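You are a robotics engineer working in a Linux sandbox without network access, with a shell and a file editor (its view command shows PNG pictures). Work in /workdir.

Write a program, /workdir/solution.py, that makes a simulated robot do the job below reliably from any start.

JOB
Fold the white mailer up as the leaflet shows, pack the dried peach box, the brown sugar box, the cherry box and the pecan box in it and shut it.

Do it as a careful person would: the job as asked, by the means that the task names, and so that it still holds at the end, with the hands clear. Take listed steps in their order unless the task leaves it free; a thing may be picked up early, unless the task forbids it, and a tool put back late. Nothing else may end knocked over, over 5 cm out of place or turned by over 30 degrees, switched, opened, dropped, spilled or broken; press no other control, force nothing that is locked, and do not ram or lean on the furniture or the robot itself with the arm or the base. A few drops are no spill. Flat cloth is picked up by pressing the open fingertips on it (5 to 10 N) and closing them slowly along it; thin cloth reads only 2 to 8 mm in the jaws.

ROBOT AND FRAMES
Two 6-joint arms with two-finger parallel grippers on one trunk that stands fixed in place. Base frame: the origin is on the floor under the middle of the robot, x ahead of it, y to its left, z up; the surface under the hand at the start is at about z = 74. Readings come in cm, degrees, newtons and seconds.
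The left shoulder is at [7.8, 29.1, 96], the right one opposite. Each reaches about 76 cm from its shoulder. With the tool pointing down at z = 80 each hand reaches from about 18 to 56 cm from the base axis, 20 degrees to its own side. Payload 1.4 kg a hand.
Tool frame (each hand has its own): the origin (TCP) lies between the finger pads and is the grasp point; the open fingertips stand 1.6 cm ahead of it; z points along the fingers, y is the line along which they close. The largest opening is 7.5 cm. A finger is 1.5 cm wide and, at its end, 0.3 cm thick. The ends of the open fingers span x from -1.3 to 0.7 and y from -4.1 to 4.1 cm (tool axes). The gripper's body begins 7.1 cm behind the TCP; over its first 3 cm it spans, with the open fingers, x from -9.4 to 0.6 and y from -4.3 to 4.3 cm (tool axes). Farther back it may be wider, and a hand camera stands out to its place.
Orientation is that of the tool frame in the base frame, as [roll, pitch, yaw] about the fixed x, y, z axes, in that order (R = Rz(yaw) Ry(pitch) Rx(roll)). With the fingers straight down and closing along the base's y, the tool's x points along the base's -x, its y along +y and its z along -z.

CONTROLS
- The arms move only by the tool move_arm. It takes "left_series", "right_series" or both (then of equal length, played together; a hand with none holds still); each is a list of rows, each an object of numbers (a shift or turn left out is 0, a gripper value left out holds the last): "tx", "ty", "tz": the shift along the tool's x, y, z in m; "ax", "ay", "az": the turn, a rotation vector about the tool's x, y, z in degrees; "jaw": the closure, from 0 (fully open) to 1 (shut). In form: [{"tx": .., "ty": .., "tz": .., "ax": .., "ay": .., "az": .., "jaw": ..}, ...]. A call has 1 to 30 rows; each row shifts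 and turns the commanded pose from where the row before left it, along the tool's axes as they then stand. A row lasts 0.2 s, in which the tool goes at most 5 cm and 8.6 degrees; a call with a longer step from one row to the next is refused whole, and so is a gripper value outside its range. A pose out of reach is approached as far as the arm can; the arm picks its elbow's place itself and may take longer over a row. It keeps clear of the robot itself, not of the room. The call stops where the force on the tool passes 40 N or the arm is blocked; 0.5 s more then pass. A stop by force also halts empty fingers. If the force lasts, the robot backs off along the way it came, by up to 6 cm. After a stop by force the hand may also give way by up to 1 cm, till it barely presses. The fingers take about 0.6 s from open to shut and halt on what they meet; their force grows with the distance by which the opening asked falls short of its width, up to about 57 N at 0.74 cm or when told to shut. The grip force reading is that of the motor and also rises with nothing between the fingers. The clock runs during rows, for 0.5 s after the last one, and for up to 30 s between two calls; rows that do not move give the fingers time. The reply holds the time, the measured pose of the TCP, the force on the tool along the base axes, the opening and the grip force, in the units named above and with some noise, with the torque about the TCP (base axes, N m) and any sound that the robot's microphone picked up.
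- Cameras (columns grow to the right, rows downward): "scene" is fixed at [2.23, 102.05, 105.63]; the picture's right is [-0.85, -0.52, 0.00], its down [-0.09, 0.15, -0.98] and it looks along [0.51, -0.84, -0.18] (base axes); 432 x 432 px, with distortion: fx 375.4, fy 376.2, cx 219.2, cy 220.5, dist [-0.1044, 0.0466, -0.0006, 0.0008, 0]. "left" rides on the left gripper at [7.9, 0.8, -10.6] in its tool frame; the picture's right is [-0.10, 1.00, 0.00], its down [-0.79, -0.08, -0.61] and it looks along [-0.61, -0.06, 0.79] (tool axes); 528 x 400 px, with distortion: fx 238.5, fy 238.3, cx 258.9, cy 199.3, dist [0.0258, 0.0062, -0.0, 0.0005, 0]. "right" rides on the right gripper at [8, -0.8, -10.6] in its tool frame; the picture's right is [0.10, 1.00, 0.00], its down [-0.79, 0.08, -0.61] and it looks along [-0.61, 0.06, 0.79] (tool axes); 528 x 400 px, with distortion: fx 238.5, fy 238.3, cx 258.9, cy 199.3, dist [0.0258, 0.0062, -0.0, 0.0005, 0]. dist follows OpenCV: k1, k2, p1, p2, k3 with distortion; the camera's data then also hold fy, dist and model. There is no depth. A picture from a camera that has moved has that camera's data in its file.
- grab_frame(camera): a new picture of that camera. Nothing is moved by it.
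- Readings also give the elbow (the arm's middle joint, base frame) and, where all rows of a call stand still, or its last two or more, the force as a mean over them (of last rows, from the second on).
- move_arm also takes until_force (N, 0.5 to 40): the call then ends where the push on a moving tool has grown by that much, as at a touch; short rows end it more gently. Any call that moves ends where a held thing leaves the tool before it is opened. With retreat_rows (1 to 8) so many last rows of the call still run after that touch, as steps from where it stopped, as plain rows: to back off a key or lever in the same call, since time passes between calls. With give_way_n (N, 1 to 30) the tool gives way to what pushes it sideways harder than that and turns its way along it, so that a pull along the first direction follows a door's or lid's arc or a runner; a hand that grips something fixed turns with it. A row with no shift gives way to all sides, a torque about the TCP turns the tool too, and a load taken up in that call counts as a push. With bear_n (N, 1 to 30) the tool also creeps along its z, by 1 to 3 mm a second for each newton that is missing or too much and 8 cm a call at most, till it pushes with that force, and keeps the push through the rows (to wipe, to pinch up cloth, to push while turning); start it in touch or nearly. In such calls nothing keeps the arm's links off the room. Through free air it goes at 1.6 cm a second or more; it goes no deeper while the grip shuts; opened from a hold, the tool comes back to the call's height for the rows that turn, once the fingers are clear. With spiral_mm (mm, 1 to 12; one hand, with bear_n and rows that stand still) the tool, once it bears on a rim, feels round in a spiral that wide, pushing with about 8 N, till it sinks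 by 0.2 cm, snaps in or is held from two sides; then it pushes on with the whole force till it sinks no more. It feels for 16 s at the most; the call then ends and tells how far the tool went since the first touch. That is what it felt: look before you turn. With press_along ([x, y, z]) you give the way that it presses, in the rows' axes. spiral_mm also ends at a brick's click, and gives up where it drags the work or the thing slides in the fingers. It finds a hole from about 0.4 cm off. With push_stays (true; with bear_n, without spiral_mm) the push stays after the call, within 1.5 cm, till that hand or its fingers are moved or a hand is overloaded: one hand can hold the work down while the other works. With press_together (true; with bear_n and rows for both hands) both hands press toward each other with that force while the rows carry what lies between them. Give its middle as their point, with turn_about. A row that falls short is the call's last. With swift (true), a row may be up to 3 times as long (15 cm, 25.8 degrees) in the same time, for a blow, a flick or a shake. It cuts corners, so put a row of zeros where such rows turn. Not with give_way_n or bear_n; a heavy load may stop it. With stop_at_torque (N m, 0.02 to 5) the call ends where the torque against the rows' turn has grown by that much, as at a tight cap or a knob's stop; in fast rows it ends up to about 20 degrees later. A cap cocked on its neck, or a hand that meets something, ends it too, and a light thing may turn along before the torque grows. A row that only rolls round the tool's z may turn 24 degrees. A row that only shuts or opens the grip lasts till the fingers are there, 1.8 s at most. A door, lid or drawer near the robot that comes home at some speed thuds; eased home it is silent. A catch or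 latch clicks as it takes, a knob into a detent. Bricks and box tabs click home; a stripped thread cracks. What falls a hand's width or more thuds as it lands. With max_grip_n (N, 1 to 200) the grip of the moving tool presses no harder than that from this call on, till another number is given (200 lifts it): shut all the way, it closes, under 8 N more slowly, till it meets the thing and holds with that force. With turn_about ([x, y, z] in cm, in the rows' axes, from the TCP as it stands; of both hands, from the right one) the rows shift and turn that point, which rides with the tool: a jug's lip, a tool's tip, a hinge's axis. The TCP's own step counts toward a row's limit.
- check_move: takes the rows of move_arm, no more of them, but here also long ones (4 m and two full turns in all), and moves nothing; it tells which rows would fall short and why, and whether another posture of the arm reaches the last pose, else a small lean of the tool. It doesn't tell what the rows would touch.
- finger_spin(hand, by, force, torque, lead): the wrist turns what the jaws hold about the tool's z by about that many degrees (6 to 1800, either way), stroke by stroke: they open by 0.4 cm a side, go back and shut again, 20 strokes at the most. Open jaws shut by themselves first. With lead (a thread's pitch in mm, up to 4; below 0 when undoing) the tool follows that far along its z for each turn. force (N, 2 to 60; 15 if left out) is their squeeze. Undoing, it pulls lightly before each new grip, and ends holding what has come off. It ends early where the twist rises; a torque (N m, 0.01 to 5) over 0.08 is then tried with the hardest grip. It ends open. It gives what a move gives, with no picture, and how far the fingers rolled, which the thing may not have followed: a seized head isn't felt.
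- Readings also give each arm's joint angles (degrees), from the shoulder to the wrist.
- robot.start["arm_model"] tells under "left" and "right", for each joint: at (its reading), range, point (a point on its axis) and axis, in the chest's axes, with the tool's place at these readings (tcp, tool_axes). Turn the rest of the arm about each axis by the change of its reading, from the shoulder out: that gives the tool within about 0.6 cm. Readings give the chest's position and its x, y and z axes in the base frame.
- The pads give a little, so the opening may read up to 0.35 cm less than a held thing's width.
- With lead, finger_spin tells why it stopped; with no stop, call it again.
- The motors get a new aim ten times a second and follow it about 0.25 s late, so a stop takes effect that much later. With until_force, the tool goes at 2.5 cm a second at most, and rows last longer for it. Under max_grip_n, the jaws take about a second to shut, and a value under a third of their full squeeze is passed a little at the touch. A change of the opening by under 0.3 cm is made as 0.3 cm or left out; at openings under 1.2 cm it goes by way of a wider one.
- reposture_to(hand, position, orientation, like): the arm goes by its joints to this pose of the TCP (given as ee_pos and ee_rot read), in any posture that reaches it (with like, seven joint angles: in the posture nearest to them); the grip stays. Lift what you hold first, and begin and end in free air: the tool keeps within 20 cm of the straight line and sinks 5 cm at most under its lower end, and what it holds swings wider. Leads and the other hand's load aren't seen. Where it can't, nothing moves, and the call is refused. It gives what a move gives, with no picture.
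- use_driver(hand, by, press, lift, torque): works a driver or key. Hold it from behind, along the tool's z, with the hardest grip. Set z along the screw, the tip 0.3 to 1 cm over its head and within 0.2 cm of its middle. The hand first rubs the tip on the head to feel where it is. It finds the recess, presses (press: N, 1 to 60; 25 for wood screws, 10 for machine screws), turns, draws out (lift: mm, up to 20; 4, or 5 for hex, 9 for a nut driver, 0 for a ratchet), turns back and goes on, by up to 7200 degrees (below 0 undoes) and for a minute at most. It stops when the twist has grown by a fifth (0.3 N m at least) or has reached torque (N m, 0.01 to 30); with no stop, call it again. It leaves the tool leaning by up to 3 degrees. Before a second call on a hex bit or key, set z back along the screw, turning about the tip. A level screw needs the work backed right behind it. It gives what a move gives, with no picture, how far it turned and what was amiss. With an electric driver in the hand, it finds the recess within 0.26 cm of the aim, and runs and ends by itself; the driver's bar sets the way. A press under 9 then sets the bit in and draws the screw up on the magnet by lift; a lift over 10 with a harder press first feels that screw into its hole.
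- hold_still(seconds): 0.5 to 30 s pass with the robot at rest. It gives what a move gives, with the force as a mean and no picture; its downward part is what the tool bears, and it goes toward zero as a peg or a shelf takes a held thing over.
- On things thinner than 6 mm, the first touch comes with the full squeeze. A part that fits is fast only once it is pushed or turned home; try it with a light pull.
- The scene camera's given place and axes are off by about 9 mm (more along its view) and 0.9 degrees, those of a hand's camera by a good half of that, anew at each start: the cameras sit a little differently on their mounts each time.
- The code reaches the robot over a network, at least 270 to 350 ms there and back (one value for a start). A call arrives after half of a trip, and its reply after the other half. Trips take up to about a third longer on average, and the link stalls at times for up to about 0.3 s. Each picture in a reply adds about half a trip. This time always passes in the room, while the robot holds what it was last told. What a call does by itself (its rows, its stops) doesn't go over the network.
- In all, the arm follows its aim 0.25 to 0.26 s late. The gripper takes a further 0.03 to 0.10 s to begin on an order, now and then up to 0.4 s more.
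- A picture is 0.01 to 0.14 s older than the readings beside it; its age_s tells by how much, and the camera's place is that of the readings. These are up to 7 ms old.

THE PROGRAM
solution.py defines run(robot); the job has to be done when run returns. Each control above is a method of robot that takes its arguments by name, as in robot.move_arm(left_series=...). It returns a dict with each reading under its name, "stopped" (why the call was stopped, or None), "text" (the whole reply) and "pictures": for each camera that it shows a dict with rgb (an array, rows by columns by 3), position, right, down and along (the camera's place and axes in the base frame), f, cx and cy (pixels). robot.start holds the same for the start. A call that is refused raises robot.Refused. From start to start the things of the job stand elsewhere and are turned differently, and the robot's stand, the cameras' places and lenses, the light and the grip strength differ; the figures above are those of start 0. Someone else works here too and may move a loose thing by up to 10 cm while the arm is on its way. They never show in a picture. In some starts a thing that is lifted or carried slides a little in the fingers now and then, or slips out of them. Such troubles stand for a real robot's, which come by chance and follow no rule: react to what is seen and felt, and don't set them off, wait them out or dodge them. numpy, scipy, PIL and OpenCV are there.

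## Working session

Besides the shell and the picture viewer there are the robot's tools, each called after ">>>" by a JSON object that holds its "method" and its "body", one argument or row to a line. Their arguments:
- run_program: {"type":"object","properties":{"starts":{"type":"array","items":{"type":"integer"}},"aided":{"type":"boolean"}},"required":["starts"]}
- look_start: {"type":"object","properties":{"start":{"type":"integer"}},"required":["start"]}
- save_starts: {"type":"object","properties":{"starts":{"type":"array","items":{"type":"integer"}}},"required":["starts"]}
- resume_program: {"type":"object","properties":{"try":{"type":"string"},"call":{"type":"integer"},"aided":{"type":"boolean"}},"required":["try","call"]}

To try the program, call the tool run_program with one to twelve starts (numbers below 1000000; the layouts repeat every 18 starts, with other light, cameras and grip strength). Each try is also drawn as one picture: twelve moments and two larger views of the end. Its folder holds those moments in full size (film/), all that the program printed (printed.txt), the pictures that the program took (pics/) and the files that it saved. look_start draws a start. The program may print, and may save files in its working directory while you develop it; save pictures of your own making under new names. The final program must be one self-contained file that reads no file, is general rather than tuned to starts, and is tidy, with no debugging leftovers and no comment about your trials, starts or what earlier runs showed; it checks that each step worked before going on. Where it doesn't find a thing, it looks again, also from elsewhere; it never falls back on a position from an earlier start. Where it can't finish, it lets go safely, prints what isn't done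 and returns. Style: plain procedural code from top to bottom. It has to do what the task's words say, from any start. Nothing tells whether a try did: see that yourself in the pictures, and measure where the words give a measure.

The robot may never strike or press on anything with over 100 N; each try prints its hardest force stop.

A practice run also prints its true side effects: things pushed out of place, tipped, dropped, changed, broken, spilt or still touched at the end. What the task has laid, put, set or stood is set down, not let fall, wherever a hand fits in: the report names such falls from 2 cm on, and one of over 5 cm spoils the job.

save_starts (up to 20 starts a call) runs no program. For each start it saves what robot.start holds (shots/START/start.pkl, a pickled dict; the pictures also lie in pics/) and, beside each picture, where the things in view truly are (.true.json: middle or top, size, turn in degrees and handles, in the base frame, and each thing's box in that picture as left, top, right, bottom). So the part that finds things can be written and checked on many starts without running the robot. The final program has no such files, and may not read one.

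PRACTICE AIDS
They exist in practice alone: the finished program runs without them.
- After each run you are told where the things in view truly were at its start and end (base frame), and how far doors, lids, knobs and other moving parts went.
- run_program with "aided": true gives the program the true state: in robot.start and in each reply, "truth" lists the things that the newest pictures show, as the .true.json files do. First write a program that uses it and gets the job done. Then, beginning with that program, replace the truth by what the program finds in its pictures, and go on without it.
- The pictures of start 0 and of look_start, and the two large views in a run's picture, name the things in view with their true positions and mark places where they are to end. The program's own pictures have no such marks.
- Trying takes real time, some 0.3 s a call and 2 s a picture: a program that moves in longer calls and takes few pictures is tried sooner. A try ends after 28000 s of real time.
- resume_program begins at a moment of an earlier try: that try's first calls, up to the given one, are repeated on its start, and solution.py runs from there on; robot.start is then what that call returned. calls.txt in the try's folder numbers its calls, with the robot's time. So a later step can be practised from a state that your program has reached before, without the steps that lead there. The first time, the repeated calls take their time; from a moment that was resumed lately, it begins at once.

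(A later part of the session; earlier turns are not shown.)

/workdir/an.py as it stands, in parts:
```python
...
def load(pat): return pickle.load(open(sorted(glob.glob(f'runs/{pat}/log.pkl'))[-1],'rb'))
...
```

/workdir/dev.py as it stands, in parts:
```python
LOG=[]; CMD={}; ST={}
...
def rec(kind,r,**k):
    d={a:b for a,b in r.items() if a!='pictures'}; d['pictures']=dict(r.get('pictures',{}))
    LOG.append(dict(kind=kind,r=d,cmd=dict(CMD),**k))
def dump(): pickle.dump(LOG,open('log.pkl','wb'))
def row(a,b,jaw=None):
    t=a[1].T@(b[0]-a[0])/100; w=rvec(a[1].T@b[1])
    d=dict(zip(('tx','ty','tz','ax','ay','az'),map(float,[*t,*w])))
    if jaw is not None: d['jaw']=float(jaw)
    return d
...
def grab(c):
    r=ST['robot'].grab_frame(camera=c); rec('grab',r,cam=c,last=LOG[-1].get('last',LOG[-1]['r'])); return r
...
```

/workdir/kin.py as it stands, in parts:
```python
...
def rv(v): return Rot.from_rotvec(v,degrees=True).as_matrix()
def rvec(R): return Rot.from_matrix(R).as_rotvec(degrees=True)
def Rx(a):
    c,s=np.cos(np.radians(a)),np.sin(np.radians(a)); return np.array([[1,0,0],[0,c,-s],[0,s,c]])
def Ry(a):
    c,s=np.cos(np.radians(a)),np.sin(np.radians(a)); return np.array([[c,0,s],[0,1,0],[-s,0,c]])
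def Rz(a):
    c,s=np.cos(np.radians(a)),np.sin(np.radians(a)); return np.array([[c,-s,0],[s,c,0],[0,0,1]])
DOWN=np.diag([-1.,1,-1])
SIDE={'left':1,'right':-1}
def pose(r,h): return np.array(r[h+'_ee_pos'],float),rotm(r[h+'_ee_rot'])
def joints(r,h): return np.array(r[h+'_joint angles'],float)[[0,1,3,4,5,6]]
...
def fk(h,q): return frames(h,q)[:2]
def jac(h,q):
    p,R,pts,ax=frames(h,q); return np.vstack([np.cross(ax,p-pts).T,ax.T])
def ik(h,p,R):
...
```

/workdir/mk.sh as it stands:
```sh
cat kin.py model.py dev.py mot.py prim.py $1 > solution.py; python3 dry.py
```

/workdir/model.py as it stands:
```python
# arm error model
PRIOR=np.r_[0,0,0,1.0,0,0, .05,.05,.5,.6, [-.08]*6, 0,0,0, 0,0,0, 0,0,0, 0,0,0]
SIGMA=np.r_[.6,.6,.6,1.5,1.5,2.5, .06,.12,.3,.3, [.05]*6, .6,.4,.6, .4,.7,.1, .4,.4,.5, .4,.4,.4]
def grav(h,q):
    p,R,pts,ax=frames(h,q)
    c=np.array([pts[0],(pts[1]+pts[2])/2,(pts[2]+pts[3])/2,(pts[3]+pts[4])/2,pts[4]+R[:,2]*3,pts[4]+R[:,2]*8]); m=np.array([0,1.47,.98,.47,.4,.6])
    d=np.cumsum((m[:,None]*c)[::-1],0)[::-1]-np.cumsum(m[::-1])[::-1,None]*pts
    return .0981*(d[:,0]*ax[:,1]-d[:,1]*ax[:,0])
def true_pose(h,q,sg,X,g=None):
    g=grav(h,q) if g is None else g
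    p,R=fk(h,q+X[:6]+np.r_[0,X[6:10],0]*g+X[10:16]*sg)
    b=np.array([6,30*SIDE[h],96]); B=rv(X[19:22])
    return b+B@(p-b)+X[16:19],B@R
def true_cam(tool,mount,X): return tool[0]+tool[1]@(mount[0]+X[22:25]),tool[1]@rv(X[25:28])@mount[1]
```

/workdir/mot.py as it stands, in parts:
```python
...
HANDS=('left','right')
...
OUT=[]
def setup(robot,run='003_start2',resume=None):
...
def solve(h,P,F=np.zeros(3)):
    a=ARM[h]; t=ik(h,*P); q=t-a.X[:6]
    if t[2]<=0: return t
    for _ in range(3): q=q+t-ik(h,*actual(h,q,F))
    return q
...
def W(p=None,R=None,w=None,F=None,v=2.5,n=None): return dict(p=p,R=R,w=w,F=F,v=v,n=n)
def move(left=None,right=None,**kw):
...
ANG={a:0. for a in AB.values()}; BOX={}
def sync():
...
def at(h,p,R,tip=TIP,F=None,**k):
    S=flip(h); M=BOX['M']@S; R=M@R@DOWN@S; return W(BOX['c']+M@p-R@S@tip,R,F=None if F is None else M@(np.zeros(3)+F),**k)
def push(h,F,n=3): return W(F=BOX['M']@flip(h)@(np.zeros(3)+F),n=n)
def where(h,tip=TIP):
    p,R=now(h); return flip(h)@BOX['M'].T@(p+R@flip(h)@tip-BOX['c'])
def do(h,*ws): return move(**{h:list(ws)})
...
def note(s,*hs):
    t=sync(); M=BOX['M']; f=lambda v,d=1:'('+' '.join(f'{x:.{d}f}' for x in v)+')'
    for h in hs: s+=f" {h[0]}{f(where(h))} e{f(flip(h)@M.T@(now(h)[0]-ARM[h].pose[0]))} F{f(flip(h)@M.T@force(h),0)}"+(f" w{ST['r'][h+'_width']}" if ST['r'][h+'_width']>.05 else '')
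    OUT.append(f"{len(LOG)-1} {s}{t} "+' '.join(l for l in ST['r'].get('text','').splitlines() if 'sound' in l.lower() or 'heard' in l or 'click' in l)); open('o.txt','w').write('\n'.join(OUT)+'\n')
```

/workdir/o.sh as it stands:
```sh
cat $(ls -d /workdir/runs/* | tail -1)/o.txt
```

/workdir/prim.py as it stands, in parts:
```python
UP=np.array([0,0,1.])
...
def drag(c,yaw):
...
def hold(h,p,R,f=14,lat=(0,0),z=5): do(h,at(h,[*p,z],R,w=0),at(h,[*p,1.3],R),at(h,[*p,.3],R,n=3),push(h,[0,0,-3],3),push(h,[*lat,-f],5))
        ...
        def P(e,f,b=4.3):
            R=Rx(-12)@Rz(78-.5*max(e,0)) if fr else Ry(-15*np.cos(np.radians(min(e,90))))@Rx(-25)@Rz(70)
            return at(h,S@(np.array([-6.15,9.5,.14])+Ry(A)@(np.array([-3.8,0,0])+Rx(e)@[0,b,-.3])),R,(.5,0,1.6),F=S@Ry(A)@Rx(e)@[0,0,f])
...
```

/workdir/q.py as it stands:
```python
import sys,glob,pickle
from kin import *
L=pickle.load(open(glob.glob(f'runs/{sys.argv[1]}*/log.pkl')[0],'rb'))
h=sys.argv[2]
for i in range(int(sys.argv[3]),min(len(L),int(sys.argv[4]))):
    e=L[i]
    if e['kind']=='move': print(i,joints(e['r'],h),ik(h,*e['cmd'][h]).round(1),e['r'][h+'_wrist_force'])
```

```bash
cd /workdir && sh o.sh
```

```text
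3 drag M[33.0, -0.5, 74.2] -2 t0 
4 drag M[31.8, -1.0, 74.2] 0 t0 
5 dragged 
9 touch l(20.9 10.8 1.1) e(0.1 -4.3 1.0) F(0 0 -1) 
10 load l(20.7 7.3 0.6) e(-0.2 -3.4 0.4) F(0 -0 -3) 
11 pry l(20.7 1.5 4.9) e(-0.1 -3.7 0.2) F(-1 -0 0) 
12 free 
16 scoop l(18.9 13.1 2.1) e(-0.1 1.2 -0.5) F(-0 -4 -2) w5.0 M[32.7, -0.8, 74.1] -3 t0 
17 grip l(21.9 11.7 5.6) e(1.5 0.2 3.4) F(1 -1 -1) M[32.7, -0.8, 74.1] -4 t0 
25 (149, -75, 20, -2, -12) l(-2.5 12.2 6.7) e(-3.2 0.5 -4.1) F(-1 1 -0) M[32.8, -0.8, 74.1] -4 t0 
28 free 
32 drag M[40.0, 0.0, 74.2] -1 t0 
33 dragged M[40.1, 0.0, 74.2] -1 t0 
37 touch l(-13.8 2.2 0.4) e(0.1 0.4 0.3) F(6 -1 -4) M[40.3, 0.1, 74.1] -1 t0 
38 load l(-13.9 2.5 0.2) e(-0.0 0.3 0.0) F(8 -0 -3) M[40.4, 0.1, 74.1] -1 t0 
39 pry l(-7.4 0.9 6.1) e(5.5 -0.6 1.4) F(-0 0 0) M[41.1, 0.2, 74.1] -5 t0 
40 free 
```

```bash
cd /workdir && cat runs/025_start2/o.txt; python3 q.py 027 left 8 12;  python3 q.py 027 left 36 42
```

```text
3 drag M[42.9, 1.2, 74.1] -7 t0 
4 dragged M[43.0, 1.2, 74.2] -7 t0 
F w0 t0 f3 m0 (-1.3 -0.00) (-0.2 0.15) (-0.2 0.15) (0.1 0.06) (3.2 2.75) -> 0
F w0 t0 f6 m0 (-1.5 -0.01) (-0.2 0.19) (-0.2 0.19) (0.1 0.15) (-0.0 1.15) -> 8
F w0 t12 f3 m0 (-1.3 0.09) (6.2 3.02) (6.2 3.02) (7.9 0.48) (11.4 3.26) -> 0
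F w0 t12 f6 m0 (-1.5 0.08) (6.2 2.98) (6.2 2.98) (10.4 1.10) (16.3 4.48) -> 0
F w5 t8 f3 m0 (-1.5 0.00) (-0.1 0.20) (-0.1 0.20) (0.2 0.07) (3.0 2.66) -> 0
F w5 t8 f6 m0 (-1.8 0.01) (-0.1 0.20) (-0.1 0.20) (0.1 0.09) (-0.0 1.04) -> 8
F w5 t18 f3 m0 (-1.2 0.05) (6.1 2.81) (6.1 2.81) (7.6 0.39) (11.4 3.40) -> 0
F w5 t18 f6 m0 (-1.7 0.06) (6.2 3.07) (6.2 3.07) (9.9 0.99) (15.7 4.47) -> 0
F w0 t0 f3 m1 (-1.3 -0.02) (-0.0 0.17) (0.2 -0.02) (0.0 0.05) (2.7 2.59) -> 0
F w0 t0 f6 m1 (-1.4 -0.02) (-0.1 0.17) (0.1 -0.01) (-0.1 0.07) (-0.1 1.07) -> 8
F w0 t12 f3 m1 (-1.3 0.06) (4.5 2.35) (5.4 0.37) (5.4 0.45) (8.9 3.08) -> 0
F w0 t12 f6 m1 (-1.5 0.06) (4.0 2.00) (4.9 0.33) (7.7 1.57) (13.6 4.29) -> 0
F w5 t8 f3 m1 (-1.5 0.05) (4.8 1.50) (6.0 0.29) (6.8 0.67) (10.4 2.40) -> 0
F w5 t8 f6 m1 (-1.8 -0.00) (5.0 1.51) (6.3 0.32) (7.2 0.51) (13.4 3.39) -> 0
F w5 t18 f3 m1 (-1.3 0.05) (4.3 2.05) (5.1 0.37) (5.1 0.40) (8.8 3.13) -> 0
F w5 t18 f6 m1 (-1.7 0.07) (4.2 2.12) (5.0 0.36) (7.4 1.49) (13.3 4.51) -> 0
lO w0 t0 f1.5 m0 (-1.1 -0.04) (-0.1 -0.02) (-0.1 -0.02) (0.3 0.02) (0.4 2.59) -> 13
lO w0 t0 f3 m0 (-1.1 -0.07) (-0.1 -0.01) (-0.1 -0.01) (0.2 -0.03) (0.4 2.64) -> 15
lO w0 t12 f1.5 m0 (-1.0 0.00) (0.0 -0.02) (0.0 -0.02) (0.3 0.09) (0.3 2.52) -> 13
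lO w0 t12 f3 m0 (-1.1 0.04) (0.0 -0.06) (0.0 -0.06) (0.4 0.05) (0.4 2.60) -> 14
lO w5 t8 f1.5 m0 (-0.9 -0.04) (0.0 0.01) (0.0 0.01) (0.3 0.03) (0.4 2.66) -> 15
lO w5 t8 f3 m0 (-1.0 -0.02) (0.0 -0.01) (0.0 -0.01) (0.3 0.03) (0.3 2.65) -> 14
lO w5 t18 f1.5 m0 (-1.0 0.02) (-1.0 0.07) (-1.0 0.07) (0.1 0.02) (0.4 2.76) -> 14
lO w5 t18 f3 m0 (-1.0 0.03) (0.0 -0.03) (0.0 -0.03) (0.3 0.05) (0.4 2.59) -> 15
lO w0 t0 f1.5 m1 (-1.0 -0.06) (0.1 0.02) (0.1 -0.05) (0.1 -0.06) (0.4 2.53) -> 14
lO w0 t0 f3 m1 (-1.2 -0.06) (-0.0 0.02) (0.2 -0.05) (0.1 -0.03) (0.4 2.64) -> 16
lO w0 t12 f1.5 m1 (-0.9 0.00) (0.1 0.03) (0.2 0.06) (0.2 0.04) (0.4 2.74) -> 14
lO w0 t12 f3 m1 (-1.0 0.04) (0.1 -0.04) (0.3 0.02) (0.2 -0.01) (0.4 2.60) -> 14
lO w5 t8 f1.5 m1 (-0.9 -0.08) (0.1 0.00) (0.1 -0.01) (0.2 -0.01) (0.4 2.65) -> 14
lO w5 t8 f3 m1 (-1.2 -0.06) (0.1 0.02) (0.2 -0.00) (0.1 -0.02) (0.3 2.53) -> 14
lO w5 t18 f1.5 m1 (-1.1 0.02) (0.1 0.04) (0.2 0.05) (0.2 0.04) (0.2 2.74) -> 14
lO w5 t18 f3 m1 (-1.2 0.03) (-0.0 -0.02) (0.1 -0.00) (0.1 0.01) (0.3 2.53) -> 13
186  lO=0 lt=0 lI=1 
9 [21.3 54.6 73.5 32.2 87.5 19. ] [21.2 54.2 72.9 31.3 86.2 19.8] [-1.2, 0.4, -0.2]
10 [25.7 59.4 65.  37.3 90.2 23.5] [25.8 59.6 64.7 36.3 88.7 24.2] [-2.2, 1.0, 0.5]
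11 [30.9 63.  47.9 50.1 90.7 28.7] [31.4 64.8 46.3 51.7 91.7 29.7] [-11.9, 8.4, -0.4]
37 [ 51.1  26.4 127.3   7.   76.4 -38.7] [ 49.8  25.6 125.4   0.1  81.7 -40.8] [-8.6, 1.2, -0.6]
38 [ 50.7  26.5 127.9   6.5  76.6 -39.1] [ 48.7  25.6 126.   -1.4  83.6 -42.1] [-8.8, 0.4, 1.6]
39 [ 46.5  20.3 122.1   9.7  81.2 -44. ] [ 46.2  19.3 121.1  10.9  80.7 -44.6] [-0.4, -0.7, -4.0]
40 [ 50.6  15.2 126.5  21.6  73.6 -43.7] [ 51.   13.8 127.3  19.9  74.4 -42.1] [3.4, -2.8, -0.6]
41 [ 54.9  21.6 136.9   0.3  82.1 -41.5] [ 45.9  21.7 121.8  10.7  82.5 -51.1] [-1.2, 0.3, 0.0]
```

```bash
cd /workdir && cat > e13.py <<'E'
def trial(h,edge,inward,R0,tilt,r,f,lift,keys,dn,top=14,t2=0):
    edge=np.array([*edge,0.]); u=np.array([*inward,0.]); z=UP; ax=np.cross(z,u); R=rv(-ax*tilt)@R0
    s=np.sign((R0@DOWN)[:,1]@u); tip=np.array([.5,s*.25,1.6])
    do(h,at(h,edge-.8*u+2*z,R,tip,w=0),at(h,edge-.8*u+1*z,R,tip,n=2),at(h,edge-.8*u,R,tip,n=3),push(h,-3*z,3)); a=where(h,tip)
    do(h,at(h,edge,R,tip,n=3,F=3*u-3*z),push(h,10*u-dn*z,6)); b=where(h,tip)
    do(h,at(h,b*[1,1,0],R,tip,n=2,F=1*u-dn*z),push(h,1*u-dn*z,1)); c=where(h,tip)
    do(h,push(h,f*u-dn*z,3))
    d=where(h,tip); p0=d*[1,1,0]
    do(h,*[at(h,p0+r*u-rv(ax*t)@u*r,rv(-ax*t2*min(t/5,1))@R,tip,F=rv(ax*t)@(f*u+min(t/10,1)*lift*z),n=1) for t in np.linspace(0,top,7)]); sync(); e=where(h,tip)
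    OUT.append(f"{keys[0]} y{edge[1]} t{tilt}+{t2} f{f} dn{dn} "+' '.join(f"({(p-edge)@u:.1f} {p[2]:.2f})" for p in (a,b,c,d,e))+f" y={d[1]:.1f} -> {sum(ANG[k] for k in keys):.0f}")
    do(h,at(h,e,R,tip,F=0,n=2),at(h,edge-1.5*u+2*z,R,tip)); open('o.txt','w').write(chr(10).join(OUT))
def run(robot):
    setup(robot); grab('scene'); sync(); h='left'; drag((40,0),0)
    do(h,at(h,[-14.7,10,9],Rx(-22)@Rz(-90)))
    hold('right',(2.2,7),Rx(-45)@Rz(-90),17,(-3,0),9); grab(h)
    R=Rx(-22)@Rz(-90)
    trial(h,(-13.43,0),(1,0),R,0,7.28,8,2.5,['F'],7)
    for dn in (4,7):
      for t,t2 in ((-6,0),(0,0),(6,0),(12,0),(0,10)):
        for f in (6,9): trial(h,(-13.43,3),(1,0),R,t,7.28,f,2.5,['F'],dn,t2=t2)
    note(''); dump()
E
sh mk.sh e13.py | cut -c1-100 | awk 'NR<8 || /dry/'
```

```text
dry ok 134
```

>>> {"method": "run_program", "body": {
  "starts": [2],
  "aided": true
}}

```text
start 2: the program crashed; ended at 84 s after 35 calls; force stops 0; side effects: gift is still touched; picture: runs/028_start2/film.png
truly, at the start (base frame, cm): white mailer middle [39.0, 1.5, 74.1], turned -98.0 degrees; dried peach box middle [56.1, 38.4, 75.2], turned -106.0 degrees; white mailer inside top [39.4, 1.5, 74.3], turned -98.0 degrees; brown sugar box middle [49.1, -33.2, 75.2], turned 78.0 degrees; cherry box middle [35.1, 34.0, 75.0], turned 117.0 degrees; pecan box middle [29.1, -28.4, 75.0], turned 1.0 degrees; white mailer left front ear middle [31.1, 15.0, 74.1], turned to -0.0 degrees (shut 90.0, open 0.0); white mailer right front ear middle [27.8, -9.3, 74.1], turned to -0.0 degrees (shut 90.0, open 0.0); white mailer left outer wall middle [40.9, 14.9, 74.1], turned to 0.0 degrees (shut 90.0, open 0.0); white mailer left wall top middle [41.4, 18.8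, 74.1], turned to 0.0 degrees (shut 90.0, open 0.0); white mailer front wall middle [29.4, 2.8, 74.1], turned to 0.0 degrees (shut 90.0, open 0.0); white mailer left inner wall middle [41.9, 22.7, 74.1], turned to 0.0 degrees (shut 90.0, open 0.0); white mailer right outer wall middle [37.2, -11.9, 74.1], turned to -0.0 degrees (shut 90.0, open 0.0); white mailer right wall top middle [36.7, -15.8, 74.1], turned to 0.0 degrees (shut 90.0, open 0.0); white mailer right inner wall middle [36.2, -19.7, 74.1], turned to 0.0 degrees (shut 90.0, open 0.0); white mailer left back ear middle [50.3, 12.4, 74.1], turned to 0.0 degrees (shut 90.0, open 0.0)
truly, at the end (base frame, cm): white mailer middle [44.3, -0.4, 74.1], turned -107.0 degrees; dried peach box middle [56.1, 38.4, 75.2], turned -106.0 degrees; white mailer inside top [44.7, -0.5, 74.3], turned -107.0 degrees; brown sugar box middle [49.1, -33.2, 75.2], turned 78.0 degrees; cherry box middle [35.1, 34.0, 75.0], turned 117.0 degrees; pecan box middle [29.1, -28.4, 75.0], turned 1.0 degrees; white mailer front wall middle [35.0, 2.5, 74.2], turned to 0.0 degrees (shut 90.0, open 0.0); white mailer right outer wall middle [40.2, -13.3, 74.2], turned to 0.0 degrees (shut 90.0, open 0.0); white mailer right back ear middle [49.8, -15.0, 74.2], turned to 0.0 degrees (shut 90.0, open 0.0); white mailer right wall top middle [39.0, -17.1, 74.2], turned to -0.1 degrees (shut 90.0, open 0.0); white mailer left front ear middle [38.7, 14.2, 74.2], turned to 0.0 degrees (shut 90.0, open 0.0); white mailer back wall middle [53.6, -3.3, 74.2], turned to 0.0 degrees (shut 90.0, open 0.0); white mailer right front ear middle [31.4, -9.2, 74.2], turned to 0.0 degrees (shut 90.0, open 0.0); white mailer right inner wall middle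 [37.9, -20.8, 74.2], turned to 0.1 degrees (shut 90.0, open 0.0); white mailer left outer wall middle [48.3, 12.5, 74.2], turned to 0.0 degrees (shut 90.0, open 0.0); white mailer right lid wing middle [59.4, -17.1, 74.2], turned to 0.0 degrees (shut 90.0, open 0.0)
truly, parts that move: white mailer left front ear turns from 90 (shut) to 0 (open) degrees: -0 at the start, -0 to -0 on the way, 0 at the end; white mailer right front ear turns from 90 (shut) to 0 (open) degrees: -0 at the start, -0 to -0 on the way, 0 at the end; white mailer left outer wall turns from 90 (shut) to 0 (open) degrees: 0 at the start, 0 to 0 on the way, 0 at the end; white mailer left wall top turns from 90 (shut) to 0 (open) degrees: 0 at the start, -0.1 to 0 on the way, -0 at the end; white mailer front wall turns from 90 (shut) to 0 (open) degrees: 0 at the start, 0 to 10.2 on the way, 0 at the end; white mailer left inner wall turns from 90 (shut) to 0 (open) degrees: 0 at the start, 0 to 0 on the way, 0 at the end; white mailer right outer wall turns from 90 (shut) to 0 (open) degrees: -0 at the start, -0 to -0 on the way, 0 at the end; white mailer right wall top turns from 90 (shut) to 0 (open) degrees: 0 at the start, -0.1 to 0 on the way, -0.1 at the end
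Traceback (most recent call last):
  File "solution.py", line 302, in run
    for f in (6,9): trial(h,(-13.43,3),(1,0),R,t,7.28,f,2.5,['F'],dn,t2=t2)
                    ~~~~~^^^^^^^^^^^^^^^^^^^^^^^^^^^^^^^^^^^^^^^^^^^^^^^^^^
  File "solution.py", line 287, in trial
    do(h,at(h,edge,R,tip,n=3,F=3*u-3*z),push(h,10*u-dn*z,6)); b=where(h,tip)
    ~~^^^^^^^^^^^^^^^^^^^^^^^^^^^^^^^^^^^^^^^^^^^^^^^^^^^^^^
  File "solution.py", line 200, in do
    def do(h,*ws): return move(**{h:list(ws)})
                          ~~~~^^^^^^^^^^^^^^^^
  File "solution.py", line 177, in move
    if r['stopped'] or 'out of reach' in r['text']: dump(); raise Exception(f"{r['stopped']} {[l for l in r['text'].splitlines() if 'reach' in l]}")
                                                            ^^^^^^^^^^^^^^^^^^^^^^^^^^^^^^^^^^^^^^^^^^^^^^^^^^^^^^^^^^^^^^^^^^^^^^^^^^^^^^^^^^^^^^^^
Exception: stopped in row 9 (left hand): the arm was blocked; the commanded pose is now the measured one []
```

```bash
cd /workdir && sh o.sh
```

```text
3 drag M[40.4, -0.2, 74.2] -4 t0 
4 drag M[39.1, 0.5, 74.1] 0 t0 
5 drag M[40.7, -0.2, 74.1] 1 t0 
6 dragged M[40.8, -0.2, 74.2] 1 t0 
F y0.0 t0+0 f8 dn7 (-0.8 0.05) (-1.1 -0.03) (-0.5 0.11) (0.9 0.26) (7.4 3.88) y=0.5 -> 0
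F y3.0 t-6+0 f6 dn4 (-1.1 -0.01) (-0.2 0.09) (0.2 0.02) (-0.0 0.03) (4.8 3.43) y=3.6 -> 0
F y3.0 t-6+0 f9 dn4 (-1.3 -0.00) (0.9 0.07) (1.2 -0.02) (1.0 0.11) (7.6 3.98) y=3.6 -> 0
F y3.0 t0+0 f6 dn4 (-1.0 0.02) (-0.1 0.15) (0.3 0.01) (0.1 0.02) (-0.0 1.32) y=3.8 -> 10
```

```bash
cd /workdir && python3 q.py 028 left 27 36; python3 - <<'E'
import pickle,glob
from kin import *
for f in sorted(glob.glob('runs/0[12]*/log.pkl')):
    L=pickle.load(open(f,'rb')); m=np.zeros(6); dp=0; dr=0
    for e in L:
        if e['kind']=='move' and not e['r']['stopped'] and 'out of reach' not in e['r']['text']:
            for h in SIDE:
                m=np.maximum(m,abs(joints(e['r'],h)-ik(h,*e['cmd'][h]))); P=pose(e['r'],h); dp=max(dp,np.linalg.norm(P[0]-e['cmd'][h][0])); dr=max(dr,np.linalg.norm(rvec(P[1].T@e['cmd'][h][1])))
    print(f[5:8],m.round(0),round(dp,1),round(dr),L[-1]['r'].get('stopped','') and L[-1]['r']['stopped'][:60])
E
```

```text
27 [ 44.5  26.7 121.1  23.2  68.2 -50.9] [ 45.   25.3 121.8  20.8  68.7 -49.5] [3.6, -3.0, -2.8]
28 [ 46.   27.4 126.5  11.2  72.  -49.5] [ 46.4  29.5 127.5  12.2  73.1 -48.8] [-1.2, 2.2, 9.3]
29 [ 44.7  28.  124.5  11.8  73.8 -51. ] [ 43.   27.  121.7  -1.   80.8 -54.2] [-11.5, 3.1, 1.4]
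30 [ 44.3  28.2 125.1  11.4  71.9 -50.9] [ 44.3  29.8 127.   11.9  71.7 -51. ] [2.8, -3.1, 9.5]
31 [ 44.1  27.9 125.1  11.2  72.5 -51.4] [ 42.8  26.7 124.    3.7  77.4 -54.2] [-4.1, -2.0, -0.3]
32 [ 43.5  25.7 124.2  14.4  73.  -52.5] [ 42.3  22.8 121.6   7.8  76.8 -54.8] [-6.6, 2.3, -6.1]
33 [ 44.6  24.2 125.9  15.5  71.6 -54.7] [ 45.1  22.2 127.   15.2  71.5 -53.3] [3.2, -2.3, -2.9]
34 [ 44.6  27.9 125.4  13.5  71.6 -54.6] [ 44.5  29.8 126.8  14.1  72.  -53.8] [1.0, -1.0, 9.4]
35 [ 42.1  28.6 121.2   4.5  77.3 -58. ] [ 41.4  27.3 120.8   0.   79.  -59.2] [1.7, -1.3, -0.3]
010 [1. 5. 3. 6. 9. 3.] 8.1 13 None
011 [1. 6. 3. 7. 9. 3.] 7.8 12 None
012 [ 2.  8.  5. 14. 12.  4.] 13.7 24 None
013 [ 2.  8.  5. 15. 13.  4.] 14.0 24 None
014 [ 2.  9.  7. 17. 15.  4.] 17.8 33 stopped in row 8 (right hand): the force on the tool passed 
015 [ 2.  8.  6. 15. 12.  4.] 15.4 28 None
016 [ 1.  5.  2.  5. 11.  3.] 8.3 15 None
017 [1. 3. 3. 3. 3. 1.] 2.8 5 None
018 [2. 6. 3. 6. 8. 3.] 10.4 17 stopped in row 24 (right hand): the force on the tool passed
019 [2. 6. 3. 7. 8. 3.] 10.7 18 None
020 [ 3.  6.  3.  8. 10.  3.] 10.3 18 None
021 [ 1.  7.  3. 13. 12.  3.] 10.1 23 None
022 [1. 3. 2. 2. 3. 2.] 3.3 6 None
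023 [ 2.  7.  4. 11.  8.  3.] 12.7 24 stopped in row 10 (left hand): the force on the tool passed 
024 [ 2.  7.  4. 13.  9.  4.] 11.5 20 None
025 [ 4.  7.  4. 14. 11.  4.] 12.0 20 None
026 [ 2.  6.  3.  8. 12.  3.] 10.5 18 None
027 [ 2.  7.  5. 10.  9.  3.] 12.4 24 stopped in row 5 (left hand): the force on the tool passed i
028 [ 3.  7.  4. 13. 10.  4.] 12.1 23 stopped in row 9 (left hand): the arm was blocked; the comma
```

```bash
cd /workdir && python3 - <<'E'
import pickle
L=pickle.load(open('runs/028_start2/log.pkl','rb'))
for i in (34,35): print(L[i]['r']['text'][:900].replace('\n',' | '),L[i]['cmd']['left'][0])
E
tail -3 runs/028_start2/calls.txt | cut -c1-400; ls runs/028_start2/film
```

```text
t: 80.5 | left_ee_pos: [28.83, 4.93, 75.95] | left_ee_rot: [179.4, 22.6, 78.5] | left_wrist_force: [1.0, -1.0, 9.4] | left_wrist_torque: [0.04, 0.06, -0.06] | left_width: 0.0 | left_gripper_force: 41.0 | left_joint angles: [44.6, 27.9, 0.0, 125.4, 13.5, 71.6, -54.6] | left_elbow: [16.2, 19.91, 119.31] | right_ee_pos: [42.17, -8.29, 75.29] | right_ee_rot: [176.6, 44.4, -94.6] | right_wrist_force: [2.1, 1.4, 21.0] | right_wrist_torque: [0.17, 0.0, 0.01] | right_width: 0.0 | right_gripper_force: 39.7 | right_joint angles: [19.9, 41.3, 0.0, 110.0, 10.5, 48.7, -59.9] | right_elbow: [24.29, -23.4, 115.8] | left joints allow a turn about the tool's z of: [60.0, -180.0] | chest position: [-0.02, -0.0, 96.02] | chest axes: [[1.0, 0.0, 0.0003], [0.0, 1.0, -0.0001], [-0.0003, 0.0001, 1.0]] [27.40250877  6.53225842 74.38165421]
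t: 83.6 | left_ee_pos: [36.21, 2.73, 78.01] | left_ee_rot: [163.3, 23.5, 73.5] | left_wrist_force: [1.7, -1.3, -0.3] | left_wrist_torque: [0.0, -0.17, 0.0] | left_width: 0.0 | left_gripper_force: 41.2 | left_joint angles: [42.1, 28.6, 0.0, 121.2, 4.5, 77.3, -58.0] | left_elbow: [16.91, 20.19, 119.2] | right_ee_pos: [42.98, -8.19, 76.03] | right_ee_rot: [178.9, 45.1, -93.3] | right_wrist_force: [-1.0, -1.0, 4.3] | right_wrist_torque: [-0.05, -0.09, 0.02] | right_width: 0.0 | right_gripper_force: 39.8 | right_joint angles: [19.6, 40.5, 0.0, 109.6, 9.9, 48.7, -60.0] | right_elbow: [24.0, -23.61, 116.12] | left joints allow a turn about the tool's z of: [60.0, -180.0] | chest position: [-0.0, -0.0, 96.02] | chest axes: [[1.0, 0.0, 0.0001], [0.0, 1.0, 0.0], [-0.0001, 0.0, 1.0]] | stops so far: 1 | stopped in row 9 (left hand): the arm was blocked; the commanded pose is now the measured one [38.72855519  1.84125799 79.92462021]
33 77.8 s move_arm
34 80.5 s move_arm
35 83.6 s move_arm
00_0s.png
01_0s.png
02_12s.png
03_19s.png
04_25s.png
05_36s.png
06_41s.png
07_54s.png
08_60s.png
09_68s.png
10_80s.png
11_84s.png
```

```bash
cd /workdir && cat > e15.py <<'E'
def raw(Q):
    arg={}
    for h,q in Q.items(): y=fk(h,q); arg[h+'_series']=[row(CMD[h],y)]; CMD[h]=y
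    r=ST['r']=ST['robot'].move_arm(**arg); rec('move',r)
def run(robot):
    setup(robot); sync()
    move(left=W([35,20,85],DOWN,0),right=W([50,-18,85],Ry(-15)@DOWN,0))
    q0={h:ik(h,*CMD[h]) for h in HANDS}
    for d in np.r_[1,2,3,np.arange(2.75,-1.1,-.25),np.arange(-.75,3.1,.25)]:
        raw({h:q0[h]+d*np.array([1,1,-1,1,1,1]) for h in HANDS}); LOG[-1]['d']=d
    dump()
E
sh mk.sh e15.py
```

```text
dry ok 37
```

>>> {"method": "run_program", "body": {
  "starts": [2,11],
  "aided": true
}}

```text
start 2: the program ran to its end; ended at 39 s after 36 calls; force stops 0; side effects: none; picture: runs/029_start2/film.png
truly, at the start (base frame, cm): white mailer middle [39.0, 1.5, 74.1], turned -98.0 degrees; dried peach box middle [56.1, 38.4, 75.2], turned -106.0 degrees; white mailer inside top [39.4, 1.5, 74.3], turned -98.0 degrees; brown sugar box middle [49.1, -33.2, 75.2], turned 78.0 degrees; cherry box middle [35.1, 34.0, 75.0], turned 117.0 degrees; pecan box middle [29.1, -28.4, 75.0], turned 1.0 degrees; white mailer left front ear middle [31.1, 15.0, 74.1], turned to -0.0 degrees (shut 90.0, open 0.0); white mailer right front ear middle [27.8, -9.3, 74.1], turned to -0.0 degrees (shut 90.0, open 0.0); white mailer left outer wall middle [40.9, 14.9, 74.1], turned to 0.0 degrees (shut 90.0, open 0.0); white mailer left wall top middle [41.4, 18.8, 74.1], turned to 0.0 degrees (shut 90.0, open 0.0); white mailer front wall middle [29.4, 2.8, 74.1], turned to 0.0 degrees (shut 90.0, open 0.0); white mailer left inner wall middle [41.9, 22.7, 74.1], turned to 0.0 degrees (shut 90.0, open 0.0); white mailer right outer wall middle [37.2, -11.9, 74.1], turned to -0.0 degrees (shut 90.0, open 0.0); white mailer right wall top middle [36.7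, -15.8, 74.1], turned to 0.0 degrees (shut 90.0, open 0.0); white mailer right inner wall middle [36.2, -19.7, 74.1], turned to 0.0 degrees (shut 90.0, open 0.0); white mailer left back ear middle [50.3, 12.4, 74.1], turned to 0.0 degrees (shut 90.0, open 0.0)
truly, at the end (base frame, cm): white mailer middle [39.0, 1.5, 74.1], turned -98.0 degrees; dried peach box middle [56.1, 38.4, 75.2], turned -106.0 degrees; white mailer inside top [39.4, 1.5, 74.3], turned -98.0 degrees; brown sugar box middle [49.1, -33.2, 75.2], turned 78.0 degrees; cherry box middle [35.1, 34.0, 75.0], turned 117.0 degrees; pecan box middle [29.1, -28.4, 75.0], turned 1.0 degrees; white mailer left front ear middle [31.1, 15.0, 74.1], turned to -0.0 degrees (shut 90.0, open 0.0); white mailer right back ear middle [47.0, -11.9, 74.1], turned to 0.0 degrees (shut 90.0, open 0.0); white mailer left wall top middle [41.4, 18.8, 74.1], turned to 0.0 degrees (shut 90.0, open 0.0); white mailer right lid wing middle [56.8, -12.5, 74.1], turned to 0.0 degrees (shut 90.0, open 0.0); white mailer left outer wall middle [40.9, 14.9, 74.1], turned to 0.0 degrees (shut 90.0, open 0.0); white mailer left inner wall middle [41.9, 22.7, 74.1], turned to 0.0 degrees (shut 90.0, open 0.0); white mailer right wall top middle [36.7, -15.8, 74.1], turned to 0.0 degrees (shut 90.0, open 0.0); white mailer right outer wall middle [37.2, -11.9, 74.1], turned to -0.0 degrees (shut 90.0, open 0.0); white mailer right inner wall middle [36.2, -19.7, 74.1], turned to 0.0 degrees (shut 90.0, open 0.0); white mailer back wall middle [48.8, 0.2, 74.1], turned to -0.0 degrees (shut 90.0, open 0.0)
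truly, parts that move: white mailer left front ear turns from 90 (shut) to 0 (open) degrees: -0 at the start, -0 to -0 on the way, -0 at the end; white mailer right front ear turns from 90 (shut) to 0 (open) degrees: -0 at the start, -0 to -0 on the way, -0 at the end; white mailer left outer wall turns from 90 (shut) to 0 (open) degrees: 0 at the start, 0 to 0 on the way, 0 at the end; white mailer left wall top turns from 90 (shut) to 0 (open) degrees: 0 at the start, 0 to 0 on the way, 0 at the end; white mailer front wall turns from 90 (shut) to 0 (open) degrees: 0 at the start, 0 to 0 on the way, 0 at the end; white mailer left inner wall turns from 90 (shut) to 0 (open) degrees: 0 at the start, 0 to 0 on the way, 0 at the end; white mailer right outer wall turns from 90 (shut) to 0 (open) degrees: -0 at the start, -0 to -0 on the way, -0 at the end; white mailer right wall top turns from 90 (shut) to 0 (open) degrees: 0 at the start, 0 to 0 on the way, 0 at the end

start 11: the program ran to its end; ended at 40 s after 36 calls; force stops 0; side effects: none; picture: runs/029_start11/film.png
truly, at the start (base frame, cm): white mailer middle [37.9, -6.5, 74.1], turned -96.0 degrees; dried peach box middle [35.8, 30.9, 75.2], turned 167.0 degrees; white mailer inside top [38.3, -6.5, 74.3], turned -96.0 degrees; brown sugar box middle [53.1, -36.9, 75.2], turned -61.0 degrees; cherry box middle [50.0, 30.1, 75.0], turned -112.0 degrees; pecan box middle [53.4, -27.7, 75.0], turned -7.0 degrees; white mailer right outer wall middle [36.6, -19.9, 74.1], turned to -0.0 degrees (shut 90.0, open 0.0); white mailer right wall top middle [36.2, -23.9, 74.1], turned to 0.0 degrees (shut 90.0, open 0.0); white mailer right front ear middle [27.1, -17.8, 74.1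], turned to -0.0 degrees (shut 90.0, open 0.0); white mailer right inner wall middle [35.8, -27.8, 74.1], turned to 0.0 degrees (shut 90.0, open 0.0); white mailer right back ear middle [46.3, -19.6, 74.1], turned to 0.0 degrees (shut 90.0, open 0.0); white mailer front wall middle [28.1, -5.5, 74.1], turned to 0.0 degrees (shut 90.0, open 0.0); white mailer back wall middle [47.6, -7.5, 74.1], turned to -0.0 degrees (shut 90.0, open 0.0); white mailer left front ear middle [29.4, 6.6, 74.1], turned to -0.0 degrees (shut 90.0, open 0.0); white mailer right lid wing middle [56.1, -19.8, 74.1], turned to 0.0 degrees (shut 90.0, open 0.0); white mailer left outer wall middle [39.2, 6.9, 74.1], turned to 0.0 degrees (shut 90.0, open 0.0)
truly, at the end (base frame, cm): white mailer middle [37.9, -6.5, 74.1], turned -96.0 degrees; dried peach box middle [35.8, 30.9, 75.2], turned 167.0 degrees; white mailer inside top [38.3, -6.5, 74.3], turned -96.0 degrees; brown sugar box middle [53.1, -36.9, 75.2], turned -61.0 degrees; cherry box middle [50.0, 30.1, 75.0], turned -112.0 degrees; pecan box middle [53.4, -27.7, 75.0], turned -7.0 degrees; white mailer right back ear middle [46.3, -19.6, 74.1], turned to 0.0 degrees (shut 90.0, open 0.0); white mailer right lid wing middle [56.1, -19.8, 74.1], turned to 0.0 degrees (shut 90.0, open 0.0); white mailer left inner wall middle [40.0, 14.8, 74.1], turned to 0.0 degrees (shut 90.0, open 0.0); white mailer back wall middle [47.6, -7.5, 74.1], turned to -0.0 degrees (shut 90.0, open 0.0); white mailer left wall top middle [39.6, 10.9, 74.1], turned to 0.0 degrees (shut 90.0, open 0.0); white mailer lid middle [57.2, -8.4, 74.1], turned to -0.0 degrees (shut 90.0, open 0.0); white mailer left outer wall middle [39.2, 6.9, 74.1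], turned to 0.0 degrees (shut 90.0, open 0.0); white mailer left front ear middle [29.4, 6.6, 74.1], turned to -0.0 degrees (shut 90.0, open 0.0); white mailer right outer wall middle [36.6, -19.9, 74.1], turned to -0.0 degrees (shut 90.0, open 0.0); white mailer right wall top middle [36.2, -23.9, 74.1], turned to 0.0 degrees (shut 90.0, open 0.0)
truly, parts that move: white mailer right outer wall turns from 90 (shut) to 0 (open) degrees: -0 at the start, -0 to -0 on the way, -0 at the end; white mailer right wall top turns from 90 (shut) to 0 (open) degrees: 0 at the start, 0 to 0 on the way, 0 at the end; white mailer right front ear turns from 90 (shut) to 0 (open) degrees: -0 at the start, -0 to -0 on the way, -0 at the end; white mailer right inner wall turns from 90 (shut) to 0 (open) degrees: 0 at the start, 0 to 0 on the way, 0 at the end; white mailer right back ear turns from 90 (shut) to 0 (open) degrees: 0 at the start, 0 to 0 on the way, 0 at the end; white mailer front wall turns from 90 (shut) to 0 (open) degrees: 0 at the start, 0 to 0 on the way, 0 at the end; white mailer back wall turns from 90 (shut) to 0 (open) degrees: -0 at the start, -0 to -0 on the way, -0 at the end; white mailer left front ear turns from 90 (shut) to 0 (open) degrees: -0 at the start, -0 to -0 on the way, -0 at the end
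```

```bash
cd /workdir && python3 - <<'E'
import pickle,glob
from kin import *
for f in sorted(glob.glob('runs/*/log.pkl'))[-2:]:
  L=[e for e in pickle.load(open(f,'rb')) if 'd' in e][2:]
  for h in SIDE:
    Q=np.array([ik(h,*pose(e['r'],h)) for e in L]); C=np.array([ik(h,*e['cmd'][h]) for e in L])
    print(f,h)
    for j in ((0,1,2,3,4,5) if 'start2' in f and h=='left' else (1,2,3)): print(j+1,' '.join(f'{abs(x):.2f}' for x in (Q[1:17,j]-Q[0,j])),'lag',(C-Q)[[0,16,-1],j])
E
```

```text
runs/029_start11/log.pkl left
2 0.01 0.03 0.07 0.05 0.03 0.03 0.05 0.07 0.03 0.15 0.13 0.35 0.65 0.80 1.25 1.28 lag [ 1.22 -1.5   1.44]
3 0.04 0.03 0.13 0.12 0.12 0.03 0.02 0.06 0.28 0.81 0.79 1.02 1.29 1.33 1.83 1.89 lag [-1.29  0.82 -1.63]
4 0.21 0.16 0.22 0.20 0.12 0.06 0.13 0.19 0.48 0.99 1.06 1.27 1.71 1.68 2.10 2.29 lag [ 1.04 -0.67  1.07]
runs/029_start11/log.pkl right
2 0.09 0.06 0.08 0.06 0.04 0.04 0.02 0.06 0.02 0.02 0.02 0.02 0.08 0.12 0.17 0.39 lag [ 1.62 -1.99  1.61]
3 0.25 0.34 0.37 0.36 0.35 0.39 0.31 0.36 0.30 0.30 0.18 0.46 0.54 0.71 0.94 1.17 lag [-1.65  1.18 -1.32]
4 0.38 0.51 0.52 0.48 0.49 0.50 0.23 0.20 0.16 0.15 0.25 0.63 0.72 1.13 1.45 1.61 lag [ 1.37 -1.03  1.03]
runs/029_start2/log.pkl left
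1 0.04 0.00 0.26 0.27 0.36 0.44 0.85 1.04 1.40 1.67 1.71 2.19 2.19 2.57 2.78 2.85 lag [ 0.42 -0.73  0.44]
2 0.00 0.01 0.03 0.06 0.02 0.07 0.02 0.00 0.08 0.11 0.11 0.26 0.68 0.74 1.33 1.60 lag [ 1.03 -1.37  1.41]
3 0.00 0.04 0.11 0.04 0.10 0.07 0.10 0.15 0.09 0.55 0.55 0.83 1.16 1.34 1.81 2.20 lag [-1.11  0.69 -1.43]
4 0.09 0.12 0.15 0.06 0.05 0.08 0.02 0.03 0.07 0.73 0.79 1.02 1.29 1.45 1.83 2.29 lag [ 0.99 -0.72  1.05]
5 0.27 0.27 0.18 0.21 0.12 0.12 0.05 0.05 0.43 0.60 0.79 1.17 1.37 1.46 1.84 1.95 lag [ 1.08 -0.97  0.73]
6 0.34 0.30 0.24 0.23 0.24 0.16 0.45 0.44 0.60 1.17 1.21 1.38 1.68 1.97 1.97 2.33 lag [ 0.87 -0.8   0.99]
runs/029_start2/log.pkl right
2 0.06 0.14 0.10 0.16 0.13 0.04 0.05 0.09 0.05 0.09 0.02 0.05 0.05 0.22 0.46 0.82 lag [ 1.37 -1.81  1.24]
3 0.39 0.56 0.50 0.64 0.62 0.56 0.57 0.65 0.31 0.21 0.42 0.38 0.62 1.05 1.39 1.65 lag [-1.44  0.91 -0.96]
4 0.47 0.64 0.58 0.65 0.66 0.54 0.37 0.49 0.20 0.29 0.63 0.55 0.69 1.15 1.50 1.69 lag [ 1.24 -1.07  0.76]
```

```bash
cd /workdir && python3 - <<'E'
import pickle,glob
from kin import *
for run in ('025_start2','029_start11','021_start2'):
 for h in SIDE:
  D=[];T=[]
  for e in pickle.load(open(f'runs/{run}/log.pkl','rb')):
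    r=e['r']
    if e['kind']=='move' and not r['stopped'] and 'out of reach' not in r['text']:
        q=ik(h,*pose(r,h)); J=jac(h,q); t=-(J[:3].T@np.array(r[h+'_wrist_force'])/100+J[3:].T@np.array(r[h+'_wrist_torque']))
        D.append(ik(h,*e['cmd'][h])-q); T.append(t)
  D=np.array(D);T=np.array(T); out=[]
  for j in range(6):
    A=np.c_[T[:,j],np.ones(len(T))]; k=np.linalg.lstsq(A,D[:,j],rcond=None)[0]; out.append(f'kp{57.3/k[0]:.1f} b{k[1]:.2f} s{np.std(D[:,j]-A@k):.2f}')
  print(run,h,' | '.join(out))
E
```

```text
025_start2 left kp80.5 b-0.00 s0.28 | kp83.0 b-0.15 s0.92 | kp93.5 b0.10 s0.50 | kp44.2 b-0.21 s2.64 | kp12.1 b-0.07 s1.04 | kp10.9 b0.13 s0.45
025_start2 right kp175.4 b0.82 s0.14 | kp87.3 b0.49 s0.23 | kp95.3 b0.88 s0.22 | kp17.1 b2.88 s0.59 | kp12.1 b1.36 s0.53 | kp12.8 b-0.57 s0.25
029_start11 left kp44.4 b-0.04 s0.24 | kp-43.2 b-0.26 s0.59 | kp133.8 b-0.17 s0.24 | kp-124.8 b0.03 s0.34 | kp-16.7 b-0.11 s0.44 | kp14.2 b-0.06 s0.27
029_start11 right kp83.5 b0.02 s0.18 | kp-54.3 b-0.36 s0.59 | kp144.1 b-0.06 s0.35 | kp-151.5 b-0.11 s0.45 | kp-16.7 b0.14 s0.42 | kp22.7 b0.01 s0.26
021_start2 left kp2655.9 b-0.06 s0.21 | kp74.5 b0.19 s0.61 | kp72.5 b0.06 s0.48 | kp16.0 b1.55 s2.83 | kp14.3 b-0.55 s2.19 | kp14.7 b0.46 s0.76
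021_start2 right kp75.7 b0.03 s0.10 | kp71.9 b-0.51 s0.19 | kp84.2 b0.13 s0.18 | kp22.3 b4.25 s0.28 | kp16.0 b0.62 s0.37 | kp14.8 b0.11 s0.07
```

```bash
cd /workdir && cat > t2.py <<'E'
import pickle,glob
from kin import *
from scipy.optimize import least_squares
S=[]
for run in ('025_start2','029_start11','021_start2','015_start2'):
 for h in SIDE:
  for e in pickle.load(open(f'runs/{run}/log.pkl','rb')):
    r=e['r']
    if e['kind']=='move' and not r['stopped'] and 'out of reach' not in r['text']:
        q=ik(h,*pose(r,h)); J=jac(h,q); J[:3]/=100
        S.append((J,np.radians(ik(h,*e['cmd'][h])-q),np.r_[r[h+'_wrist_force'],r[h+'_wrist_torque']]))
Y=np.array([s[2] for s in S])
def m1(x): return np.array([-np.linalg.solve(J@J.T+np.diag([x[0]]*3+[x[1]]*3)**2,J@(d*x[2:8])) for J,d,w in S])
r=least_squares(lambda x:((m1(x)-Y)*[1,1,1,10,10,10]).ravel(),[.02,1,80,80,80,10,10,10],loss='soft_l1',f_scale=.5)
np.set_printoptions(precision=3); print(r.x,np.median(abs(m1(r.x)-Y),0),(m1(r.x)-Y).std(0),Y.std(0))
E
python3 t2.py
```

```text
[-0.08   2.402 81.559 82.622 72.187 11.376 14.383 15.17 ] [0.908 0.636 0.89  0.039 0.07  0.038] [1.838 1.155 2.128 0.117 0.105 0.066] [ 4.536  2.867 10.027  0.136  0.106  0.073]
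```

```bash
cd /workdir && python3 - <<'E'
import pickle,glob
from kin import *
L=[e for e in pickle.load(open('runs/029_start2/log.pkl','rb')) if 'd' in e]
h='left'
for e in L[:24]:
    r=e['r']; q=ik(h,*pose(r,h)); J=jac(h,q); J[:3]/=100; d=np.radians(ik(h,*e['cmd'][h])-q)*[80,80,80,10,10,10]; w=np.r_[r[h+'_wrist_force'],r[h+'_wrist_torque']]
    print(e['d'],d,-J.T@w,w)
E
```

```text
1.0 [ 0.09  1.75 -0.5   0.04  0.03  0.  ] [-0.07  0.04 -1.02 -0.94  0.1  -0.04] [-3.6   0.8   1.6  -0.03  0.    0.07]
2.0 [ 0.42  1.22 -1.18  0.12  0.11  0.08] [ 0.35 -0.53 -1.75 -1.13 -0.22  0.24] [-4.3   3.2   0.   -0.09 -0.06 -0.1 ]
3.0 [ 0.58  1.44 -1.55  0.17  0.19  0.15] [ 0.35 -0.65 -2.32 -1.61 -0.22  0.2 ] [-5.9   3.7   0.5  -0.05 -0.02 -0.05]
2.75 [ 0.17  1.09 -1.2   0.11  0.1   0.05] [ 0.08 -0.94 -2.44 -1.45 -0.05  0.17] [-6.1   2.8  -0.8  -0.1  -0.07 -0.05]
2.5 [-0.12  0.72 -0.79  0.07  0.05  0.01] [-0.12 -0.47 -1.24 -0.77  0.06  0.02] [-3.3   0.8  -0.3  -0.02 -0.02  0.01]
2.25 [-0.1   0.36 -0.34  0.02  0.03 -0.02] [-0.49 -0.34 -0.54 -0.24  0.31 -0.12] [-1.7  -1.3  -0.7  -0.02  0.    0.06]
2.0 [-0.44  0.12 -0.1  -0.01 -0.02 -0.06] [-0.13 -0.   -0.12 -0.06  0.08 -0.03] [-0.6  -0.3   0.   -0.02 -0.05  0.02]
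1.75 [-0.65 -0.28  0.33 -0.05 -0.05 -0.11] [-0.1   0.03  0.17  0.1   0.05 -0.09] [ 0.4  -0.7   0.    0.05  0.03  0.06]
1.5 [-0.89 -0.56  0.65 -0.1  -0.09 -0.14] [-0.48 -0.37 -0.43 -0.12  0.28 -0.18] [-1.3  -1.6  -1.    0.03 -0.01  0.11]
1.25 [-0.67 -0.98  1.04 -0.14 -0.12 -0.08] [-0.18 -0.07  0.2   0.18  0.08 -0.12] [ 0.6  -1.1  -0.4   0.08  0.04  0.07]
1.0 [-0.76 -1.35  1.46 -0.18 -0.15 -0.12] [-0.52  0.04  0.42  0.31  0.25 -0.15] [ 0.8  -2.3  -0.3   0.09  0.03  0.05]
0.75 [-0.61 -1.59  1.72 -0.21 -0.13 -0.14] [-0.33  0.43  1.5   0.98  0.18 -0.2 ] [ 3.8  -2.8  -0.1   0.1   0.06  0.08]
0.5 [-0.57 -1.9   1.17 -0.13 -0.14 -0.08] [-0.29  0.59  2.21  1.54  0.16 -0.2 ] [ 5.8  -3.3  -0.6   0.09  0.02  0.06]
0.25 [-0.87 -2.24  1.52 -0.17 -0.15 -0.12] [-0.44  0.37  2.19  1.67  0.28 -0.26] [ 6.   -4.   -1.5   0.06  0.04  0.09]
0.0 [-0.55 -2.38  1.49 -0.17 -0.13 -0.13] [ 0.02  0.22  1.93  1.51 -0.02 -0.14] [ 6.   -2.2  -1.7   0.09  0.07  0.05]
-0.25 [-0.9  -2.14  1.37 -0.17 -0.14 -0.12] [-0.44  0.49  2.03  1.43  0.27 -0.24] [ 5.3  -3.7  -0.7   0.08  0.05  0.08]
-0.5 [-0.71 -2.42  1.46 -0.18 -0.17 -0.12] [-0.03  0.49  2.26  1.65  0.02 -0.19] [ 6.4  -2.6  -1.1   0.09  0.02  0.08]
-0.75 [-0.77 -1.94  1.17 -0.16 -0.14 -0.16] [-0.4   0.69  2.27  1.49  0.22 -0.18] [ 5.8  -3.5  -0.1   0.09  0.06  0.03]
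-1.0 [-1.02 -1.91  0.96 -0.13 -0.17 -0.14] [-0.18  0.56  2.11  1.42  0.07 -0.18] [ 5.7  -2.8  -0.4   0.13  0.06  0.06]
-0.75 [-0.51 -1.49  0.57 -0.06 -0.1  -0.09] [-0.2   0.48  2.14  1.54  0.07 -0.17] [ 5.9  -2.9  -0.9   0.12  0.02  0.05]
-0.5 [-0.28 -1.19  0.3  -0.04 -0.06 -0.06] [ 0.02  0.16  1.31  1.05 -0.01 -0.09] [ 4.   -1.4  -1.2   0.04  0.01  0.03]
-0.25 [ 0.02 -0.83 -0.07  0.   -0.02 -0.01] [-0.06  0.03  1.31  1.15  0.03 -0.08] [ 4.2  -1.7  -1.8   0.02  0.01  0.01]
0.0 [ 0.1  -0.48 -0.52  0.06  0.01  0.02] [ 0.12  0.07  0.28  0.23 -0.03  0.04] [ 0.9   0.2  -0.2  -0.05 -0.01 -0.03]
0.25 [ 0.37 -0.19 -0.79  0.1   0.05  0.05] [ 0.43 -0.24  0.07  0.21 -0.22  0.12] [ 1.2   1.3  -1.1  -0.05  0.04 -0.06]
```

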